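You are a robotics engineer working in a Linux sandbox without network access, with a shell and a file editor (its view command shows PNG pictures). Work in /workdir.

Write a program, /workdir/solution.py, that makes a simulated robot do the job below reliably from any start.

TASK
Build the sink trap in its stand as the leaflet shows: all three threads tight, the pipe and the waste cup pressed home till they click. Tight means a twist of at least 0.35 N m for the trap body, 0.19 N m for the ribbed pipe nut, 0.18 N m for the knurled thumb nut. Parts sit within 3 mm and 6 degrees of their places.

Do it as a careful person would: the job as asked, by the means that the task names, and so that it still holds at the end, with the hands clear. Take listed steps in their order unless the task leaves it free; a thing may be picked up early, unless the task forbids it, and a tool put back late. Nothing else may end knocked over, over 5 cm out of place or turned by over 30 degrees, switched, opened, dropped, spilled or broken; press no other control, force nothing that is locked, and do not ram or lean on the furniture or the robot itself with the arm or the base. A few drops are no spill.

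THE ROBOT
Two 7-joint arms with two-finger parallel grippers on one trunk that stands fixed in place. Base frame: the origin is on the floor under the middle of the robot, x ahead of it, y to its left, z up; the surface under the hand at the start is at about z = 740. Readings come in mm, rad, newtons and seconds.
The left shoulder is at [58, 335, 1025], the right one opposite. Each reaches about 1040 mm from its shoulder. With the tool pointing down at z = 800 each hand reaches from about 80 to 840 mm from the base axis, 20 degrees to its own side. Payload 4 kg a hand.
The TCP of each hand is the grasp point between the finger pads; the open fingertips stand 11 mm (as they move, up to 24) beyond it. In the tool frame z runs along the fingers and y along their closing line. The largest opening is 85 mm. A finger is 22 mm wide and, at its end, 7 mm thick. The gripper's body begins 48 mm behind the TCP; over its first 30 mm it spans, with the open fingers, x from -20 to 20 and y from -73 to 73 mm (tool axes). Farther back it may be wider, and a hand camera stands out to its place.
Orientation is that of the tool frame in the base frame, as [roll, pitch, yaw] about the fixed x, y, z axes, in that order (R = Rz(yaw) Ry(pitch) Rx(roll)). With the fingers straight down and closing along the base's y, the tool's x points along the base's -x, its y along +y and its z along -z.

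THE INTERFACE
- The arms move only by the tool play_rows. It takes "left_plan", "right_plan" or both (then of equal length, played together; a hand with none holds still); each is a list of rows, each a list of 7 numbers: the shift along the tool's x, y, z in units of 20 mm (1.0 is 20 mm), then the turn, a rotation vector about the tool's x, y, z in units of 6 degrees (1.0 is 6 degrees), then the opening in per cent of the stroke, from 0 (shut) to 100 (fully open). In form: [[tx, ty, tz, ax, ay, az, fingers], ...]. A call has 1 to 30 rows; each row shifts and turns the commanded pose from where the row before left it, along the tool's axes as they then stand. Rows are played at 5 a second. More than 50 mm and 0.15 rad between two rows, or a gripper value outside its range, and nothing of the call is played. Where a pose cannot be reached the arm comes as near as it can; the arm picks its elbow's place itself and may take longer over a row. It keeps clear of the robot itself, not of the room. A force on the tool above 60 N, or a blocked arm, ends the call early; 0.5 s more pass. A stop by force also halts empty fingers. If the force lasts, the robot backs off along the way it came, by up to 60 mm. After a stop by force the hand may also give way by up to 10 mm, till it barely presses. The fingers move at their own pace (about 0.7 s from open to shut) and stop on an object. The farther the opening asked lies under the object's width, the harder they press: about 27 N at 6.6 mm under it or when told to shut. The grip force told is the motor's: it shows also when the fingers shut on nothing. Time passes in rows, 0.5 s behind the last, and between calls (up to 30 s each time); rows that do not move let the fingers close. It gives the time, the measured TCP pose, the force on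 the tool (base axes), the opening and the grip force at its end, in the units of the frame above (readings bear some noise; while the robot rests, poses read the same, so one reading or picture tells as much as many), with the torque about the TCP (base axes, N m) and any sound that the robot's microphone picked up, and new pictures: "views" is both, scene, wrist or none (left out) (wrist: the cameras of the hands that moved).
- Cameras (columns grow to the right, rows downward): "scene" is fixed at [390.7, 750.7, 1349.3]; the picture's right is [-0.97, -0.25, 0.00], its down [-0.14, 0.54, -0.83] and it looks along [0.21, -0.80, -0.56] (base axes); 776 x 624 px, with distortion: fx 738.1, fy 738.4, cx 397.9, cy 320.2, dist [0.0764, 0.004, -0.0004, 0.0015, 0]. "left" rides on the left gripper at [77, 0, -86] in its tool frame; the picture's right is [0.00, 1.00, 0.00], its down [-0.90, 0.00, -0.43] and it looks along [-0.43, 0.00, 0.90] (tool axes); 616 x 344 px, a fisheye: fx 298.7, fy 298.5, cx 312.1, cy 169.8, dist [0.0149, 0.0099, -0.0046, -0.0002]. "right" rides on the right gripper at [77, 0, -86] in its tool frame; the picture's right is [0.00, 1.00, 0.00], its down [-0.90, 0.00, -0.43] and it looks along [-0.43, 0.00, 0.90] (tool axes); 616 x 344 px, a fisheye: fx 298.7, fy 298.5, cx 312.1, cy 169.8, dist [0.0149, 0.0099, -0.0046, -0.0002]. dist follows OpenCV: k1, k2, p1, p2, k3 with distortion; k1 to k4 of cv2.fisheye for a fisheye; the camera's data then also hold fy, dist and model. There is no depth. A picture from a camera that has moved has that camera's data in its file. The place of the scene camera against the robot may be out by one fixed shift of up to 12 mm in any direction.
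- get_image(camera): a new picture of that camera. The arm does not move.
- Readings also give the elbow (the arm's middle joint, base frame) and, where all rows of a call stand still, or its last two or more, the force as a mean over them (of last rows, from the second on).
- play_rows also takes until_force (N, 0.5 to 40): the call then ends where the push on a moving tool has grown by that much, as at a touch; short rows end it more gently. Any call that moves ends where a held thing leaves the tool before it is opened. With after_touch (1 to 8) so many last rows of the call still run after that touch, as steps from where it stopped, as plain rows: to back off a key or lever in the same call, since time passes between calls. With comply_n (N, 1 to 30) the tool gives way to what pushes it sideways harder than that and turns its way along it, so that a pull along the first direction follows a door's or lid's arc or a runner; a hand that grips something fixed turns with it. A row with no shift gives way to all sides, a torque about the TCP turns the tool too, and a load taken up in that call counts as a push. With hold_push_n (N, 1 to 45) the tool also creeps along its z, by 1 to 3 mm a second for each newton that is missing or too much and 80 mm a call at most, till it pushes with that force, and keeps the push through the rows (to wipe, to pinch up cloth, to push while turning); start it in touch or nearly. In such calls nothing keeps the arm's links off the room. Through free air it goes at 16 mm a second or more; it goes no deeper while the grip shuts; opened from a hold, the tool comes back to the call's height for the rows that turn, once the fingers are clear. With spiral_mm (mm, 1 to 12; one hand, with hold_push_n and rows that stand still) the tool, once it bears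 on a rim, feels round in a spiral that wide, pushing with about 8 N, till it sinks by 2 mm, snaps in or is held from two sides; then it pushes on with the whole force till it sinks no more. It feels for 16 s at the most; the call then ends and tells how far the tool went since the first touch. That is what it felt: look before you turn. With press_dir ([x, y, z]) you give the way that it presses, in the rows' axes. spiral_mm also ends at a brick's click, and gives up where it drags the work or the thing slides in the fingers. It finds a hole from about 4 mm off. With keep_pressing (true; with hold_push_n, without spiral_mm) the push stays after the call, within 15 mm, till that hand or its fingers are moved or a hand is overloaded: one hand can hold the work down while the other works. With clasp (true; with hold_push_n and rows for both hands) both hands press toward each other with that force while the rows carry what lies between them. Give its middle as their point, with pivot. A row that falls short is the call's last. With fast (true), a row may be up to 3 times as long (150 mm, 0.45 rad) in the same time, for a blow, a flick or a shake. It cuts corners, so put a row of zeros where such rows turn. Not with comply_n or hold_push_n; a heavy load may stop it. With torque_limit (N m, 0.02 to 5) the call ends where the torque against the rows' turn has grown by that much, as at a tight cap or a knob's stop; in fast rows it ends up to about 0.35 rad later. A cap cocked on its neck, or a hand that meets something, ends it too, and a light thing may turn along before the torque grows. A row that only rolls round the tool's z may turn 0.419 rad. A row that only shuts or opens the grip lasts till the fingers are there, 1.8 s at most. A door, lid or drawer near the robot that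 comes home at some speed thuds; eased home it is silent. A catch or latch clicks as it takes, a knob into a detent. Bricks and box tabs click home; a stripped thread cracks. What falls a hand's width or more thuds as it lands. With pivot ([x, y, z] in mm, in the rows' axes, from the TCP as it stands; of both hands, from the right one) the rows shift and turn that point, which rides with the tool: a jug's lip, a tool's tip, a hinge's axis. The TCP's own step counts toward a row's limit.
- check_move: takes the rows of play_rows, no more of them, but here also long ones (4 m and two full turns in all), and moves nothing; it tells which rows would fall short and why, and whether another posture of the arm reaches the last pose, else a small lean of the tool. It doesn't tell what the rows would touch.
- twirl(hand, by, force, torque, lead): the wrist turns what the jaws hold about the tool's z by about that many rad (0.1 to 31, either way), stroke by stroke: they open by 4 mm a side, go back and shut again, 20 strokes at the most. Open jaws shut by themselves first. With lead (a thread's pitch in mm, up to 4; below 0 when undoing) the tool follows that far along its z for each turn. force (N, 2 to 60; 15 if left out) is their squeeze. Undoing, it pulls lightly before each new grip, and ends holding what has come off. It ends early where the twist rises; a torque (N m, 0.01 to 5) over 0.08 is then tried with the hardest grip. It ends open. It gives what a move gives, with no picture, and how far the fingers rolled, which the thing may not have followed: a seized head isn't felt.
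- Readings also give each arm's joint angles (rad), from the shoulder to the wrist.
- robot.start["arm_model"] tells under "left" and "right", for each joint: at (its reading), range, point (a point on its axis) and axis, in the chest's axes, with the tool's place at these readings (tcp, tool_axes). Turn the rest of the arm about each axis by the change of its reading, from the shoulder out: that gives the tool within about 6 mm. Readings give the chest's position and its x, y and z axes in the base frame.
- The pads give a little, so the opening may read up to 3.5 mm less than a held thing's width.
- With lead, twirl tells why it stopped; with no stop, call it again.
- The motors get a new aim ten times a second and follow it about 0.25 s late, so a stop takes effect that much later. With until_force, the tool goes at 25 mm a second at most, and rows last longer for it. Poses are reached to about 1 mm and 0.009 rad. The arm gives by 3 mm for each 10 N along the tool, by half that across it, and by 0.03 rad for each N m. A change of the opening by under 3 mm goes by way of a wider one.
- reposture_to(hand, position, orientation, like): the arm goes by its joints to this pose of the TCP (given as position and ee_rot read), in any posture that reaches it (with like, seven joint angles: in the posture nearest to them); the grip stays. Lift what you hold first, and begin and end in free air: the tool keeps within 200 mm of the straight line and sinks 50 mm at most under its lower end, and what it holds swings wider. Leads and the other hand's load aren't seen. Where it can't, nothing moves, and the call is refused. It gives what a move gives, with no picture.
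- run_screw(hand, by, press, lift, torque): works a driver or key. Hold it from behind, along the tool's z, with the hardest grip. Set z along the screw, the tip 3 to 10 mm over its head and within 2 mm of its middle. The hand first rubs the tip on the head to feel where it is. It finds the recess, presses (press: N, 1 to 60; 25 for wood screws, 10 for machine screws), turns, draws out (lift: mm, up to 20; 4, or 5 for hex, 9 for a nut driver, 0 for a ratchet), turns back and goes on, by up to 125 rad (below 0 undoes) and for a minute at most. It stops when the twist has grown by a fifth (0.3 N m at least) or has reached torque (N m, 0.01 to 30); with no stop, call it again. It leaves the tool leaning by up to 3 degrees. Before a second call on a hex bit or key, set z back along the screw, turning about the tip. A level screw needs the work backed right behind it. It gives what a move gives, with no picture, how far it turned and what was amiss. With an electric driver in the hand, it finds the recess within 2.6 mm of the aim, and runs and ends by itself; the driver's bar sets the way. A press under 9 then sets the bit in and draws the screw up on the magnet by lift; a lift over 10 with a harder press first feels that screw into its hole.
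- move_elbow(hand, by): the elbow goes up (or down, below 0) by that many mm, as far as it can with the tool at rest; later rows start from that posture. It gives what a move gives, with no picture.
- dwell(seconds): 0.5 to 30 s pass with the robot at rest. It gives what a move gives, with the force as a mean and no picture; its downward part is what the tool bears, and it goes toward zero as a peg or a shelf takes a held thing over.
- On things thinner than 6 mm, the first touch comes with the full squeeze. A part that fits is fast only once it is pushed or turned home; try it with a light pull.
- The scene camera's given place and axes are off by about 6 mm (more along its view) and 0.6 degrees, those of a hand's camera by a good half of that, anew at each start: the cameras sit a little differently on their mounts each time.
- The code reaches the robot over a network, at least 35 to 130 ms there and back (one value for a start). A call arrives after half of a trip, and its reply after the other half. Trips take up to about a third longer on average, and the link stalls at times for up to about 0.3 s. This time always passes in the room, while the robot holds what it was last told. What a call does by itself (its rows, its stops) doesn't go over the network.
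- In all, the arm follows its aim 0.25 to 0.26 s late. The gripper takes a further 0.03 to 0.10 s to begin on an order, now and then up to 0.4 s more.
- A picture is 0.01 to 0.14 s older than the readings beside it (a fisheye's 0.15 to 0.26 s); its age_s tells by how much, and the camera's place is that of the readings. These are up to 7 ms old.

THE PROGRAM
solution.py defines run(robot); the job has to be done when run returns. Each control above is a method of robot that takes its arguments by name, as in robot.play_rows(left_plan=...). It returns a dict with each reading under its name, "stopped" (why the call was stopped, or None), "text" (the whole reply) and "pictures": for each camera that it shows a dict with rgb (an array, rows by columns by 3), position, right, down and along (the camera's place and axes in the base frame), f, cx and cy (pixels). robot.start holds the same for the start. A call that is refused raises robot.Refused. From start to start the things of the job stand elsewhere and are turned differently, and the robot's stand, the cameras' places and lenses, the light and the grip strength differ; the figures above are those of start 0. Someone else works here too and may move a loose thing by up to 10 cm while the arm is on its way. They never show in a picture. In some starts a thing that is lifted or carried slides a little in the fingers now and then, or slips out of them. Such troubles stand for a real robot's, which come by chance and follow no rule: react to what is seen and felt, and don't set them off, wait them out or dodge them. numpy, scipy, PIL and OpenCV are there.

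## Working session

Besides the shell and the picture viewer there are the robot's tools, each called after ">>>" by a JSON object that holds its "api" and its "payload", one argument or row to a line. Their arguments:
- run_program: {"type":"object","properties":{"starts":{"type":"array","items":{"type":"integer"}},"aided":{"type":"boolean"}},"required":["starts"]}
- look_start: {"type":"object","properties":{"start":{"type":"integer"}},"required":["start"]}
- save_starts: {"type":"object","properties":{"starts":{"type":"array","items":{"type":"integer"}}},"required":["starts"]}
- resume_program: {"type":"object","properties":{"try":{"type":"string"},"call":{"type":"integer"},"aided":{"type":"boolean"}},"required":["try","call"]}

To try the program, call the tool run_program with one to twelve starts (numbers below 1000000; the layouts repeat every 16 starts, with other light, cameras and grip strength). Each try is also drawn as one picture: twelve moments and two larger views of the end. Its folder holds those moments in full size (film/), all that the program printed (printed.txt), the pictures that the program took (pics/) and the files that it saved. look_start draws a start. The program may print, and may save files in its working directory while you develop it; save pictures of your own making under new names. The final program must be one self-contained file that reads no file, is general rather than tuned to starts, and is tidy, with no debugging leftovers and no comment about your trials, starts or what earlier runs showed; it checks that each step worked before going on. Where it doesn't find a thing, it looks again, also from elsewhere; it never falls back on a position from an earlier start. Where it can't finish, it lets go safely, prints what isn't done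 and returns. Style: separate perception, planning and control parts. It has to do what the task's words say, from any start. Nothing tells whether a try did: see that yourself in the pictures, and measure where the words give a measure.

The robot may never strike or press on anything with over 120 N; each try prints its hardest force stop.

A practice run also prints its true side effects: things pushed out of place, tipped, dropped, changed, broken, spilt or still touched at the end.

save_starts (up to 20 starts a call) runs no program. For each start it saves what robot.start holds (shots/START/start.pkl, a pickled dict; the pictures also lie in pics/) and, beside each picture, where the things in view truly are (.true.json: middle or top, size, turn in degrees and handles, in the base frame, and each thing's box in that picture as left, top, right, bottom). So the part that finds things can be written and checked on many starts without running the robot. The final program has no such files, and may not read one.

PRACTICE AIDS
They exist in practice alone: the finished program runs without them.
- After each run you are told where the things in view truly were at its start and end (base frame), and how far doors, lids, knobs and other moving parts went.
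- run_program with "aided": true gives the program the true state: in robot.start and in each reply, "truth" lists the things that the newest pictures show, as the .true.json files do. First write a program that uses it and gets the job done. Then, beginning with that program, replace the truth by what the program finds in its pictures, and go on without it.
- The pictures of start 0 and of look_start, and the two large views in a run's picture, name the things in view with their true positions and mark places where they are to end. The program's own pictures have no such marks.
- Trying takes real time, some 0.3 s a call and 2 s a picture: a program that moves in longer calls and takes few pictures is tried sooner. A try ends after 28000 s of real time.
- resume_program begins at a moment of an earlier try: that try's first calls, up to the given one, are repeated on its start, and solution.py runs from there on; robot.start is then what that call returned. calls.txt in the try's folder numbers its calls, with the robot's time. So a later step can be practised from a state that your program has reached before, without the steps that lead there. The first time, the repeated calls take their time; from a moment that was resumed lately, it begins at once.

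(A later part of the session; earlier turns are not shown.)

>>> {"api": "run_program", "payload": {
  "starts": [33,35,36,37,38,39,41,42,43,44,45,47],
  "aided": true
}}

```text
start 33: the program ran to its end; ended at 158 s after 75 calls; force stops 0; side effects: none; picture: runs/035_start33/film.png
truly, at the start (base frame, mm): trap stand middle [605.0, 41.0, 769.0], turned 24.0 degrees; trap bowl middle [649.0, 457.0, 778.0], turned -68.0 degrees; bowl seal middle [705.0, 220.0, 756.0], turned -90.0 degrees; pipe seal middle [745.0, -90.0, 757.0], turned -90.0 degrees; sink gasket middle [650.0, -210.0, 756.0], turned -90.0 degrees; steel waste flange middle [534.0, -130.0, 754.0], turned -126.0 degrees; trap body middle [474.0, 228.0, 777.0], turned 156.0 degrees; inlet pipe middle [740.0, 303.0, 786.0], turned -132.0 degrees; ribbed pipe nut middle [416.0, 60.0, 749.0], turned 8.0 degrees; waste cup middle [773.0, -163.0, 771.0], turned 122.0 degrees; knurled thumb nut middle [677.0, -153.0, 762.0], turned -1.0 degrees; green drying board middle [655.0, 60.0, 747.0], turned -90.0 degrees
truly, at the end (base frame, mm): trap stand middle [605.0, 41.0, 769.0], turned 24.0 degrees; trap bowl middle [649.0, 453.0, 778.0], turned -63.0 degrees; bowl seal middle [705.0, 220.0, 756.0], turned -90.0 degrees; pipe seal middle [745.0, -90.0, 757.0], turned -90.0 degrees; sink gasket middle [650.0, -210.0, 756.0], turned -90.0 degrees; steel waste flange middle [534.0, -130.0, 754.0], turned -126.0 degrees; trap body middle [474.0, 228.0, 777.0], turned 156.0 degrees; inlet pipe middle [740.0, 303.0, 786.0], turned -132.0 degrees; ribbed pipe nut middle [416.0, 60.0, 749.0], turned 8.0 degrees; waste cup middle [773.0, -163.0, 771.0], turned 122.0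 degrees; knurled thumb nut middle [677.0, -153.0, 762.0], turned -1.0 degrees
While trying to ring bowl seal: the bowl left the fingers.
  File "solution.py", line 2222, in run
    try: _run(Counting(robot))
         ~~~~^^^^^^^^^^^^^^^^^
  File "solution.py", line 2143, in run
    while todo and attempt(rig, *todo[0]):
                   ~~~~~~~^^^^^^^^^^^^^^^
  File "solution.py", line 2258, in attempt
    trace("==", aim); step(rig, *arguments)
                      ~~~~^^^^^^^^^^^^^^^^^
  File "solution.py", line 2237, in ring_test
    pl = w.places[tube]
         ~~~~~~~~^^^^^^
KeyError: Part(name='waste cup', colour='grey', pieces=(<<run_path>.Lathe object at 0x7fc0e7029e50>, <<run_path>.Lathe object at 0x7fc0e702a350>))

time 158.1 cpu 52 calls 75 pics 38 MB 222

start 35: the program ran to its end; ended at 161 s after 79 calls; force stops 0; side effects: none; picture: runs/035_start35/film.png
truly, at the start (base frame, mm): trap stand middle [729.0, -98.0, 769.0], turned 64.0 degrees; trap bowl middle [512.0, 8.0, 778.0], turned -11.0 degrees; bowl seal middle [705.0, 70.0, 756.0], turned -90.0 degrees; pipe seal middle [745.0, -240.0, 757.0], turned -90.0 degrees; sink gasket middle [650.0, -360.0, 756.0], turned -90.0 degrees; steel waste flange middle [522.0, -88.0, 754.0], turned 153.0 degrees; trap body middle [531.0, 230.0, 781.0], turned -29.0 degrees; inlet pipe middle [624.0, 151.0, 786.0], turned -46.0 degrees; ribbed pipe nut middle [618.0, 75.0, 756.0], turned 80.0 degrees; waste cup middle [792.0, -435.0, 771.0], turned -132.0 degrees; knurled thumb nut middle [708.0, -429.0, 762.0], turned 36.0 degrees; green drying board middle [655.0, -90.0, 747.0], turned -90.0 degrees
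truly, at the end (base frame, mm): trap stand middle [729.0, -98.0, 769.0], turned 64.0 degrees; trap bowl middle [512.0, 8.0, 778.0], turned -11.0 degrees; bowl seal middle [700.0, 62.0, 756.0], turned -111.0 degrees; pipe seal middle [745.0, -240.0, 757.0], turned -90.0 degrees; sink gasket middle [650.0, -360.0, 756.0], turned -90.0 degrees; steel waste flange middle [522.0, -88.0, 754.0], turned 153.0 degrees; trap body middle [531.0, 230.0, 781.0], turned -29.0 degrees; inlet pipe middle [624.0, 151.0, 786.0], turned -46.0 degrees; ribbed pipe nut middle [618.0, 75.0, 756.0], turned 80.0 degrees; waste cup middle [792.0, -435.0, 771.0], turned -132.0 degrees; knurled thumb nut middle [708.0, -429.0, 762.0], turned 36.0 degrees; linen tray middle [620.0, 640.0, 754.0], turned -90.0 degrees
While trying to ring bowl seal: the bowl seal was not gripped well.
  File "solution.py", line 2222, in run
    try: _run(Counting(robot))
         ~~~~^^^^^^^^^^^^^^^^^
  File "solution.py", line 2143, in run
    while todo and attempt(rig, *todo[0]):
                   ~~~~~~~^^^^^^^^^^^^^^^
  File "solution.py", line 2258, in attempt
    trace("==", aim); step(rig, *arguments)
                      ~~~~^^^^^^^^^^^^^^^^^
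  File "solution.py", line 2237, in ring_test
    pl = w.places[tube]
         ~~~~~~~~^^^^^^
KeyError: Part(name='waste cup', colour='grey', pieces=(<<run_path>.Lathe object at 0x7f78b7889e50>, <<run_path>.Lathe object at 0x7f78b788a350>))

time 161.3 cpu 48 calls 79 pics 38 MB 219

start 36: the program ran to its end; ended at 363 s after 227 calls; force stops 0; side effects: none; picture: runs/035_start36/film.png
truly, at the start (base frame, mm): trap stand middle [559.0, -164.0, 769.0], turned 84.0 degrees; trap bowl middle [720.0, -40.0, 778.0], turned 6.0 degrees; bowl seal middle [657.0, 128.0, 756.0], turned -91.0 degrees; pipe seal middle [693.0, -183.0, 757.0], turned -91.0 degrees; sink gasket middle [597.0, -302.0, 756.0], turned -91.0 degrees; steel waste flange middle [467.0, -339.0, 754.0], turned -104.0 degrees; trap body middle [540.0, 193.0, 781.0], turned -22.0 degrees; inlet pipe middle [710.0, 230.0, 786.0], turned -153.0 degrees; ribbed pipe nut middle [435.0, 28.0, 754.0], turned 168.0 degrees; waste cup middle [705.0, -390.0, 771.0], turned -22.0 degrees; knurled thumb nut middle [541.0, -368.0, 762.0], turned 70.0 degrees; green drying board middle [605.0, -32.0, 747.0], turned -91.0 degrees
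truly, at the end (base frame, mm): trap stand middle [559.0, -164.0, 769.0], turned 84.0 degrees; trap bowl middle [350.0, -101.0, 771.0], turned 7.0 degrees; bowl seal middle [652.0, 118.0, 756.0], turned -87.0 degrees; pipe seal middle [572.0, 41.0, 750.0], turned -65.0 degrees; sink gasket middle [669.0, -381.0, 789.0], turned -77.0 degrees; steel waste flange middle [467.0, -339.0, 754.0], turned -104.0 degrees; trap body middle [540.0, 193.0, 781.0], turned -22.0 degrees; inlet pipe middle [670.0, 299.0, 786.0], turned -139.0 degrees; ribbed pipe nut middle [435.0, 28.0, 754.0], turned 168.0 degrees; waste cup middle [669.0, -381.0, 771.0], turned -28.0 degrees; knurled thumb nut middle [541.0, -368.0, 762.0], turned 70.0 degrees; linen tray middle [570.0, 690.0, 754.0], turned -90.0 degrees
While trying to ring bowl seal: a move was stopped: stopped in row 1 (left hand): the held thing left the tool; the commanded pose is now the measured one.
sink gasket released T(669 -381 z787-791 t0 y-77) on T(669 -381 z747-795 t0 y-28)
   end T(669 -381 z787-791 t0 y-77)
While trying to ring pipe seal: the pipe seal was not gripped well.
The trap is built.
time 363.4 cpu 63 calls 227 pics 69 MB 211

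start 37: the program ran to its end; ended at 257 s after 151 calls; force stops 0; side effects: none; picture: runs/035_start37/film.png
truly, at the start (base frame, mm): trap stand middle [655.0, -40.0, 769.0], turned -90.0 degrees; trap bowl middle [776.0, -82.0, 778.0], turned 4.0 degrees; bowl seal middle [705.0, 120.0, 756.0], turned -90.0 degrees; pipe seal middle [745.0, -190.0, 757.0], turned -90.0 degrees; sink gasket middle [650.0, -310.0, 756.0], turned -90.0 degrees; steel waste flange middle [382.0, -124.0, 748.0], turned -56.0 degrees; trap body middle [536.0, 277.0, 781.0], turned -100.0 degrees; inlet pipe middle [702.0, 201.0, 786.0], turned -158.0 degrees; ribbed pipe nut middle [594.0, -190.0, 756.0], turned 18.0 degrees; waste cup middle [754.0, -395.0, 771.0], turned -102.0 degrees; knurled thumb nut middle [534.0, -15.0, 762.0], turned -167.0 degrees; green drying board middle [655.0, -40.0, 747.0], turned -90.0 degrees
truly, at the end (base frame, mm): trap stand middle [655.0, -40.0, 769.0], turned -90.0 degrees; trap bowl middle [452.0, -258.0, 771.0], turned -12.0 degrees; bowl seal middle [451.0, -259.0, 792.0], turned -122.0 degrees; pipe seal middle [743.0, -192.0, 757.0], turned -75.0 degrees; sink gasket middle [653.0, -312.0, 756.0], turned -98.0 degrees; steel waste flange middle [382.0, -124.0, 748.0], turned -56.0 degrees; trap body middle [536.0, 277.0, 781.0], turned -100.0 degrees; inlet pipe middle [669.0, 181.0, 786.0], turned -143.0 degrees; ribbed pipe nut middle [594.0, -190.0, 756.0], turned 18.0 degrees; waste cup middle [549.0, -379.0, 771.0], turned -102.0 degrees; knurled thumb nut middle [534.0, -15.0, 762.0], turned -167.0 degrees
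bowl seal released T(451 -259 z790-794 t0 y-122) on T(452 -258 z740-802 t0 y-12)
   end T(451 -259 z790-794 t0 y-122)
While trying to ring sink gasket: the sink gasket was not gripped well.
While trying to ring pipe seal: the pipe seal was not gripped well.
The trap is built.
time 256.9 cpu 50 calls 151 pics 38 MB 192

start 38: the program ran to its end; ended at 169 s after 87 calls; force stops 0; side effects: none; picture: runs/035_start38/film.png
truly, at the start (base frame, mm): trap stand middle [742.0, 282.0, 769.0], turned -49.0 degrees; trap bowl middle [527.0, 98.0, 778.0], turned -43.0 degrees; bowl seal middle [705.0, 120.0, 756.0], turned -90.0 degrees; pipe seal middle [745.0, -190.0, 757.0], turned -90.0 degrees; sink gasket middle [650.0, -310.0, 756.0], turned -90.0 degrees; steel waste flange middle [414.0, -157.0, 748.0], turned -102.0 degrees; trap body middle [578.0, 319.0, 781.0], turned -141.0 degrees; inlet pipe middle [773.0, -74.0, 786.0], turned 17.0 degrees; ribbed pipe nut middle [791.0, 79.0, 756.0], turned 134.0 degrees; waste cup middle [563.0, -129.0, 771.0], turned 76.0 degrees; knurled thumb nut middle [644.0, 7.0, 762.0], turned -114.0 degrees; green drying board middle [655.0, -40.0, 747.0], turned -90.0 degrees
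truly, at the end (base frame, mm): trap stand middle [742.0, 282.0, 769.0], turned -49.0 degrees; trap bowl middle [527.0, 98.0, 778.0], turned -43.0 degrees; bowl seal middle [545.0, 132.0, 775.0], turned -22.0 degrees; pipe seal middle [745.0, -190.0, 757.0], turned -90.0 degrees; sink gasket middle [648.0, -308.0, 756.0], turned -82.0 degrees; steel waste flange middle [414.0, -157.0, 748.0], turned -102.0 degrees; trap body middle [578.0, 319.0, 781.0], turned -141.0 degrees; inlet pipe middle [653.0, -47.0, 786.0], turned 21.0 degrees; ribbed pipe nut middle [791.0, 79.0, 756.0], turned 134.0 degrees; waste cup middle [563.0, -129.0, 771.0], turned 76.0 degrees; knurled thumb nut middle [644.0, 7.0, 762.0], turned -114.0 degrees
While trying to ring bowl seal: the bowl seal left the fingers.
While trying to ring sink gasket: the sink gasket was not gripped well.
While trying to ring pipe seal: the inlet pipe left the fingers.
The trap is built.
time 168.8 cpu 42 calls 87 pics 26 MB 195

start 39: the program ran to its end; ended at 201 s after 122 calls; force stops 0; side effects: trap ring is still touched; picture: runs/035_start39/film.png
truly, at the start (base frame, mm): trap stand middle [640.0, -32.0, 769.0], turned 178.0 degrees; trap bowl middle [771.0, 318.0, 778.0], turned 145.0 degrees; bowl seal middle [705.0, 120.0, 756.0], turned -90.0 degrees; pipe seal middle [745.0, -190.0, 757.0], turned -90.0 degrees; sink gasket middle [650.0, -310.0, 756.0], turned -90.0 degrees; steel waste flange middle [766.0, -369.0, 754.0], turned 118.0 degrees; trap body middle [478.0, 16.0, 778.0], turned -88.0 degrees; inlet pipe middle [505.0, 259.0, 786.0], turned -21.0 degrees; ribbed pipe nut middle [576.0, -178.0, 756.0], turned -101.0 degrees; waste cup middle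 [786.0, -81.0, 771.0], turned -24.0 degrees; knurled thumb nut middle [832.0, -283.0, 753.0], turned 83.0 degrees; green drying board middle [655.0, -40.0, 747.0], turned -90.0 degrees
truly, at the end (base frame, mm): trap stand middle [640.0, -32.0, 769.0], turned 178.0 degrees; trap bowl middle [671.0, 319.0, 778.0], turned 145.0 degrees; bowl seal middle [670.0, 318.0, 799.0], turned -58.0 degrees; pipe seal middle [743.0, -190.0, 791.0], turned -88.0 degrees; sink gasket middle [650.0, -310.0, 756.0], turned -90.0 degrees; steel waste flange middle [766.0, -369.0, 754.0], turned 118.0 degrees; trap body middle [478.0, 16.0, 778.0], turned -88.0 degrees; inlet pipe middle [505.0, 259.0, 786.0], turned -21.0 degrees; ribbed pipe nut middle [576.0, -178.0, 756.0], turned -101.0 degrees; waste cup middle [785.0, -82.0, 771.0], turned -16.0 degrees; knurled thumb nut middle [832.0, -283.0, 753.0], turned 83.0 degrees; green drying board middle [655.0, -40.0, 747.0], turned -90.0 degrees; sink trap leaflet middle [948.0, -129.0, 873.0], turned -90.0 degrees
bowl seal released T(670 318 z797-801 t0 y-58) on T(671 319 z747-809 t0 y145)
   end T(670 318 z797-801 t0 y-58)
While trying to ring sink gasket: the waste cup left the fingers.
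While trying to ring pipe seal: there is no place for the pipe seal.
While trying to take the hands clear: there is no place for the pipe seal.
The trap is built.
time 201.2 cpu 46 calls 122 pics 32 MB 195

start 41: the program ran to its end; ended at 194 s after 109 calls; force stops 0; side effects: none; picture: runs/035_start41/film.png
truly, at the start (base frame, mm): trap stand middle [451.0, -63.0, 766.0], turned 178.0 degrees; trap bowl middle [766.0, 333.0, 778.0], turned -170.0 degrees; bowl seal middle [705.0, 120.0, 756.0], turned -90.0 degrees; pipe seal middle [745.0, -190.0, 757.0], turned -90.0 degrees; sink gasket middle [650.0, -310.0, 756.0], turned -90.0 degrees; steel waste flange middle [613.0, -179.0, 754.0], turned -116.0 degrees; trap body middle [569.0, 299.0, 781.0], turned -170.0 degrees; inlet pipe middle [807.0, 23.0, 786.0], turned 100.0 degrees; ribbed pipe nut middle [628.0, 88.0, 756.0], turned 64.0 degrees; waste cup middle [696.0, -398.0, 771.0], turned -16.0 degrees; knurled thumb nut middle [781.0, -243.0, 762.0], turned -25.0 degrees; green drying board middle [655.0, -40.0, 747.0], turned -90.0 degrees
truly, at the end (base frame, mm): trap stand middle [451.0, -63.0, 766.0], turned 178.0 degrees; trap bowl middle [428.0, 381.0, 771.0], turned -170.0 degrees; bowl seal middle [428.0, 381.0, 792.0], turned -61.0 degrees; pipe seal middle [745.0, -190.0, 757.0], turned -90.0 degrees; sink gasket middle [650.0, -310.0, 756.0], turned -90.0 degrees; steel waste flange middle [613.0, -179.0, 754.0], turned -116.0 degrees; trap body middle [569.0, 299.0, 781.0], turned -170.0 degrees; inlet pipe middle [807.0, 23.0, 786.0], turned 100.0 degrees; ribbed pipe nut middle [628.0, 88.0, 756.0], turned 64.0 degrees; waste cup middle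 [696.0, -398.0, 771.0], turned -16.0 degrees; knurled thumb nut middle [781.0, -243.0, 762.0], turned -25.0 degrees; linen tray middle [620.0, 690.0, 754.0], turned -90.0 degrees
bowl seal released T(428 381 z790-794 t0 y-61) on T(428 381 z740-802 t0 y-170)
   end T(428 381 z790-794 t0 y-61)
  File "solution.py", line 2222, in run
    try: _run(Counting(robot))
         ~~~~^^^^^^^^^^^^^^^^^
  File "solution.py", line 2143, in run
    while todo and attempt(rig, *todo[0]):
                   ~~~~~~~^^^^^^^^^^^^^^^
  File "solution.py", line 2258, in attempt
    trace("==", aim); step(rig, *arguments)
                      ~~~~^^^^^^^^^^^^^^^^^
  File "solution.py", line 2237, in ring_test
    pl = w.places[tube]
         ~~~~~~~~^^^^^^
KeyError: Part(name='waste cup', colour='grey', pieces=(<<run_path>.Lathe object at 0x7fe987e31e50>, <<run_path>.Lathe object at 0x7fe987e32350>))

time 193.6 cpu 53 calls 109 pics 44 MB 217

start 42: the program ran to its end; ended at 280 s after 168 calls; force stops 0; side effects: none; picture: runs/035_start42/film.png
truly, at the start (base frame, mm): trap stand middle [653.0, 26.0, 769.0], turned 91.0 degrees; trap bowl middle [546.0, 242.0, 778.0], turned -179.0 degrees; bowl seal middle [705.0, 220.0, 756.0], turned -90.0 degrees; pipe seal middle [745.0, -90.0, 757.0], turned -90.0 degrees; sink gasket middle [650.0, -210.0, 756.0], turned -90.0 degrees; steel waste flange middle [737.0, -251.0, 754.0], turned -72.0 degrees; trap body middle [495.0, 123.0, 781.0], turned -176.0 degrees; inlet pipe middle [390.0, 202.0, 779.0], turned 89.0 degrees; ribbed pipe nut middle [496.0, -176.0, 756.0], turned -69.0 degrees; waste cup middle [778.0, 40.0, 771.0], turned -128.0 degrees; knurled thumb nut middle [445.0, -3.0, 756.0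], turned 139.0 degrees; green drying board middle [655.0, 60.0, 747.0], turned -90.0 degrees
truly, at the end (base frame, mm): trap stand middle [653.0, 26.0, 769.0], turned 91.0 degrees; trap bowl middle [546.0, 242.0, 778.0], turned -179.0 degrees; bowl seal middle [546.0, 242.0, 799.0], turned 17.0 degrees; pipe seal middle [389.0, 203.0, 743.0], turned 14.0 degrees; sink gasket middle [671.0, 319.0, 789.0], turned 11.0 degrees; steel waste flange middle [737.0, -251.0, 754.0], turned -72.0 degrees; trap body middle [495.0, 123.0, 781.0], turned -176.0 degrees; inlet pipe middle [389.0, 202.0, 779.0], turned 88.0 degrees; ribbed pipe nut middle [496.0, -176.0, 756.0], turned -69.0 degrees; waste cup middle [671.0, 319.0, 771.0], turned -112.0 degrees; knurled thumb nut middle [445.0, -3.0, 756.0], turned 139.0 degrees
bowl seal released T(546 242 z797-801 t0 y17) on T(546 242 z747-809 t0 y-179)
   end T(546 242 z797-801 t0 y17)
sink gasket released T(671 319 z787-791 t0 y11) on T(671 319 z747-795 t0 y-112)
   end T(671 319 z787-791 t0 y11)
pipe seal released T(390 201 z803-826 t20 y16) on T(390 202 z740-818 t0 y89)
   end T(389 203 z740-746 t0 y14)
The trap is built.
time 279.5 cpu 57 calls 168 pics 41 MB 195

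start 43: the program ran to its end; ended at 140 s after 67 calls; force stops 0; side effects: trap seal is still touched; picture: runs/035_start43/film.png
truly, at the start (base frame, mm): trap stand middle [526.0, 17.0, 769.0], turned -110.0 degrees; trap bowl middle [570.0, 227.0, 778.0], turned -16.0 degrees; bowl seal middle [655.0, 170.0, 756.0], turned -90.0 degrees; pipe seal middle [695.0, -140.0, 757.0], turned -90.0 degrees; sink gasket middle [600.0, -260.0, 756.0], turned -90.0 degrees; steel waste flange middle [461.0, -322.0, 754.0], turned -159.0 degrees; trap body middle [622.0, 380.0, 781.0], turned -116.0 degrees; inlet pipe middle [705.0, 92.0, 786.0], turned -175.0 degrees; ribbed pipe nut middle [763.0, -271.0, 756.0], turned -30.0 degrees; waste cup middle [606.0, -356.0, 771.0], turned -157.0 degrees; knurled thumb nut middle [659.0, -203.0, 762.0], turned 101.0 degrees; green drying board middle [605.0, 10.0, 747.0], turned -90.0 degrees; sink trap leaflet middle [884.0, 26.0, 873.0], turned -92.0 degrees
truly, at the end (base frame, mm): trap stand middle [526.0, 17.0, 769.0], turned -110.0 degrees; trap bowl middle [630.0, 251.0, 778.0], turned -26.0 degrees; bowl seal middle [392.0, 410.0, 997.0], turned -6.0 degrees; pipe seal middle [695.0, -140.0, 757.0], turned -90.0 degrees; sink gasket middle [600.0, -260.0, 756.0], turned -90.0 degrees; steel waste flange middle [461.0, -322.0, 754.0], turned -159.0 degrees; trap body middle [622.0, 380.0, 781.0], turned -116.0 degrees; inlet pipe middle [705.0, 92.0, 786.0], turned -175.0 degrees; ribbed pipe nut middle [763.0, -271.0, 756.0], turned -30.0 degrees; waste cup middle [606.0, -356.0, 771.0], turned -157.0 degrees; knurled thumb nut middle [659.0, -203.0, 762.0], turned 101.0 degrees
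File "solution.py", line 1666, in look_at_tower
    find_tower(rig)
    ~~~~~~~~~~^^^^^
  File "solution.py", line 2194, in g
    finally: record(name, args=args, out=plain(out))
             ~~~~~~^^^^^^^^^^^^^^^^^^^^^^^^^^^^^^^^^
  File "solution.py", line 2187, in record
    with open('log.pkl', 'ab') as f: pickle.dump(dict(kind=kind, call=DEV.calls, truth=dict(DEV.truth), **k), f)
                                     ~~~~~~~~~~~^^^^^^^^^^^^^^^^^^^^^^^^^^^^^^^^^^^^^^^^^^^^^^^^^^^^^^^^^^^^^^^^
_pickle.PicklingError: Can't pickle <class '<run_path>.Rig'>: import of module '<run_path>' failed

time 140.3 cpu 42 calls 67 pics 33 MB 193

start 44: the program ran to its end; ended at 244 s after 151 calls; force stops 0; side effects: none; picture: runs/035_start44/film.png
truly, at the start (base frame, mm): trap stand middle [623.0, -88.0, 769.0], turned 171.0 degrees; trap bowl middle [410.0, 17.0, 771.0], turned -147.0 degrees; bowl seal middle [705.0, 120.0, 756.0], turned -90.0 degrees; pipe seal middle [745.0, -190.0, 757.0], turned -90.0 degrees; sink gasket middle [650.0, -310.0, 756.0], turned -90.0 degrees; steel waste flange middle [434.0, -109.0, 748.0], turned 103.0 degrees; trap body middle [780.0, 294.0, 781.0], turned -174.0 degrees; inlet pipe middle [632.0, 117.0, 786.0], turned 137.0 degrees; ribbed pipe nut middle [444.0, -255.0, 749.0], turned 131.0 degrees; waste cup middle [777.0, -52.0, 771.0], turned 40.0 degrees; knurled thumb nut middle [512.0, -213.0, 762.0], turned 175.0 degrees; green drying board middle [655.0, -40.0, 747.0], turned -90.0 degrees
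truly, at the end (base frame, mm): trap stand middle [623.0, -88.0, 769.0], turned 171.0 degrees; trap bowl middle [409.0, 15.0, 771.0], turned -145.0 degrees; bowl seal middle [409.0, 15.0, 792.0], turned 2.0 degrees; pipe seal middle [741.0, -188.0, 757.0], turned -76.0 degrees; sink gasket middle [449.0, 160.0, 782.0], turned -46.0 degrees; steel waste flange middle [434.0, -109.0, 748.0], turned 103.0 degrees; trap body middle [780.0, 294.0, 781.0], turned -174.0 degrees; inlet pipe middle [632.0, 117.0, 786.0], turned 137.0 degrees; ribbed pipe nut middle [444.0, -255.0, 749.0], turned 131.0 degrees; waste cup middle [449.0, 159.0, 764.0], turned 86.0 degrees; knurled thumb nut middle [512.0, -213.0, 762.0], turned 175.0 degrees
bowl seal released T(412 20 z790-794 t0 y0) on T(413 20 z740-802 t0 y-146)
   end T(409 15 z790-794 t0 y2)
sink gasket released T(449 160 z780-784 t0 y-46) on T(449 159 z740-788 t0 y86)
   end T(449 160 z780-784 t0 y-46)
While trying to ring pipe seal: the pipe seal was not gripped well.
The trap is built.
time 243.7 cpu 50 calls 151 pics 36 MB 193

start 45: the program ran to its end; ended at 267 s after 153 calls; force stops 0; side effects: none; picture: runs/035_start45/film.png
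truly, at the start (base frame, mm): trap stand middle [527.0, 66.0, 769.0], turned 1.0 degrees; trap bowl middle [355.0, 122.0, 771.0], turned 161.0 degrees; bowl seal middle [655.0, 170.0, 756.0], turned -90.0 degrees; pipe seal middle [695.0, -140.0, 757.0], turned -90.0 degrees; sink gasket middle [600.0, -260.0, 756.0], turned -90.0 degrees; steel waste flange middle [701.0, -261.0, 754.0], turned -85.0 degrees; trap body middle [544.0, 224.0, 781.0], turned 86.0 degrees; inlet pipe middle [614.0, 351.0, 786.0], turned -24.0 degrees; ribbed pipe nut middle [605.0, -111.0, 756.0], turned 156.0 degrees; waste cup middle [424.0, -75.0, 764.0], turned 34.0 degrees; knurled thumb nut middle [392.0, -197.0, 755.0], turned -59.0 degrees; green drying board middle [605.0, 10.0, 747.0], turned -90.0 degrees
truly, at the end (base frame, mm): trap stand middle [527.0, 66.0, 769.0], turned 1.0 degrees; trap bowl middle [355.0, 122.0, 771.0], turned 161.0 degrees; bowl seal middle [653.0, 165.0, 756.0], turned -101.0 degrees; pipe seal middle [691.0, -133.0, 757.0], turned -67.0 degrees; sink gasket middle [351.0, -80.0, 782.0], turned -43.0 degrees; steel waste flange middle [701.0, -261.0, 754.0], turned -85.0 degrees; trap body middle [544.0, 224.0, 781.0], turned 86.0 degrees; inlet pipe middle [631.0, 359.0, 786.0], turned -24.0 degrees; ribbed pipe nut middle [605.0, -111.0, 756.0], turned 156.0 degrees; waste cup middle [350.0, -81.0, 764.0], turned 36.0 degrees; knurled thumb nut middle [392.0, -197.0, 755.0], turned -59.0 degrees
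While trying to ring bowl seal: the bowl seal was not gripped well.
sink gasket released T(351 -80 z780-784 t0 y-43) on T(350 -81 z740-788 t0 y36)
   end T(351 -80 z780-784 t0 y-43)
While trying to ring pipe seal: the pipe seal was not gripped well.
The trap is built.
time 266.5 cpu 54 calls 153 pics 43 MB 216

start 47: the program ran to its end; ended at 257 s after 162 calls; force stops 0; side effects: none; picture: runs/035_start47/film.png
truly, at the start (base frame, mm): trap stand middle [605.0, -40.0, 769.0], turned -90.0 degrees; trap bowl middle [436.0, -116.0, 776.0], turned -113.0 degrees; bowl seal middle [655.0, 120.0, 756.0], turned -90.0 degrees; pipe seal middle [695.0, -190.0, 757.0], turned -90.0 degrees; sink gasket middle [600.0, -310.0, 756.0], turned -90.0 degrees; steel waste flange middle [487.0, -233.0, 754.0], turned 119.0 degrees; trap body middle [692.0, 322.0, 781.0], turned -4.0 degrees; inlet pipe middle [500.0, 192.0, 786.0], turned -94.0 degrees; ribbed pipe nut middle [597.0, -158.0, 756.0], turned -84.0 degrees; waste cup middle [729.0, -281.0, 771.0], turned 146.0 degrees; knurled thumb nut middle [391.0, 124.0, 756.0], turned -60.0 degrees; green drying board middle [605.0, -40.0, 747.0], turned -90.0 degrees
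truly, at the end (base frame, mm): trap stand middle [605.0, -40.0, 769.0], turned -90.0 degrees; trap bowl middle [389.0, -121.0, 771.0], turned -113.0 degrees; bowl seal middle [389.0, -121.0, 792.0], turned -119.0 degrees; pipe seal middle [500.0, 192.0, 750.0], turned -41.0 degrees; sink gasket middle [390.0, -342.0, 782.0], turned -90.0 degrees; steel waste flange middle [487.0, -233.0, 754.0], turned 119.0 degrees; trap body middle [692.0, 322.0, 781.0], turned -4.0 degrees; inlet pipe middle [500.0, 192.0, 786.0], turned -94.0 degrees; ribbed pipe nut middle [597.0, -158.0, 756.0], turned -84.0 degrees; waste cup middle [389.0, -341.0, 764.0], turned 147.0 degrees; knurled thumb nut middle [391.0, 124.0, 756.0], turned -60.0 degrees; linen tray middle [570.0, 690.0, 754.0], turned -90.0 degrees
bowl seal released T(389 -121 z790-794 t0 y-119) on T(389 -121 z740-802 t0 y-113)
   end T(389 -121 z790-794 t0 y-119)
sink gasket released T(390 -342 z780-784 t0 y-90) on T(389 -341 z740-788 t0 y147)
   end T(390 -342 z780-784 t0 y-90)
pipe seal released T(500 192 z747-753 t0 y-41) on T(500 192 z747-825 t0 y-94)
   end T(500 192 z747-753 t0 y-41)
The trap is built.
time 257.2 cpu 46 calls 162 pics 41 MB 193
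```

```bash
cd /workdir && ls && wc -l src/*
```

```text
dev
final.py
lib.py
pics
runs
shots
solution.py
src
start0
w
   24 src/a_head.py
  217 src/c_geom.py
  140 src/d_parts.py
  233 src/e_view.py
  289 src/f_find.py
  517 src/g_plan.py
  169 src/h_control.py
  557 src/i_job.py
 2146 total
```

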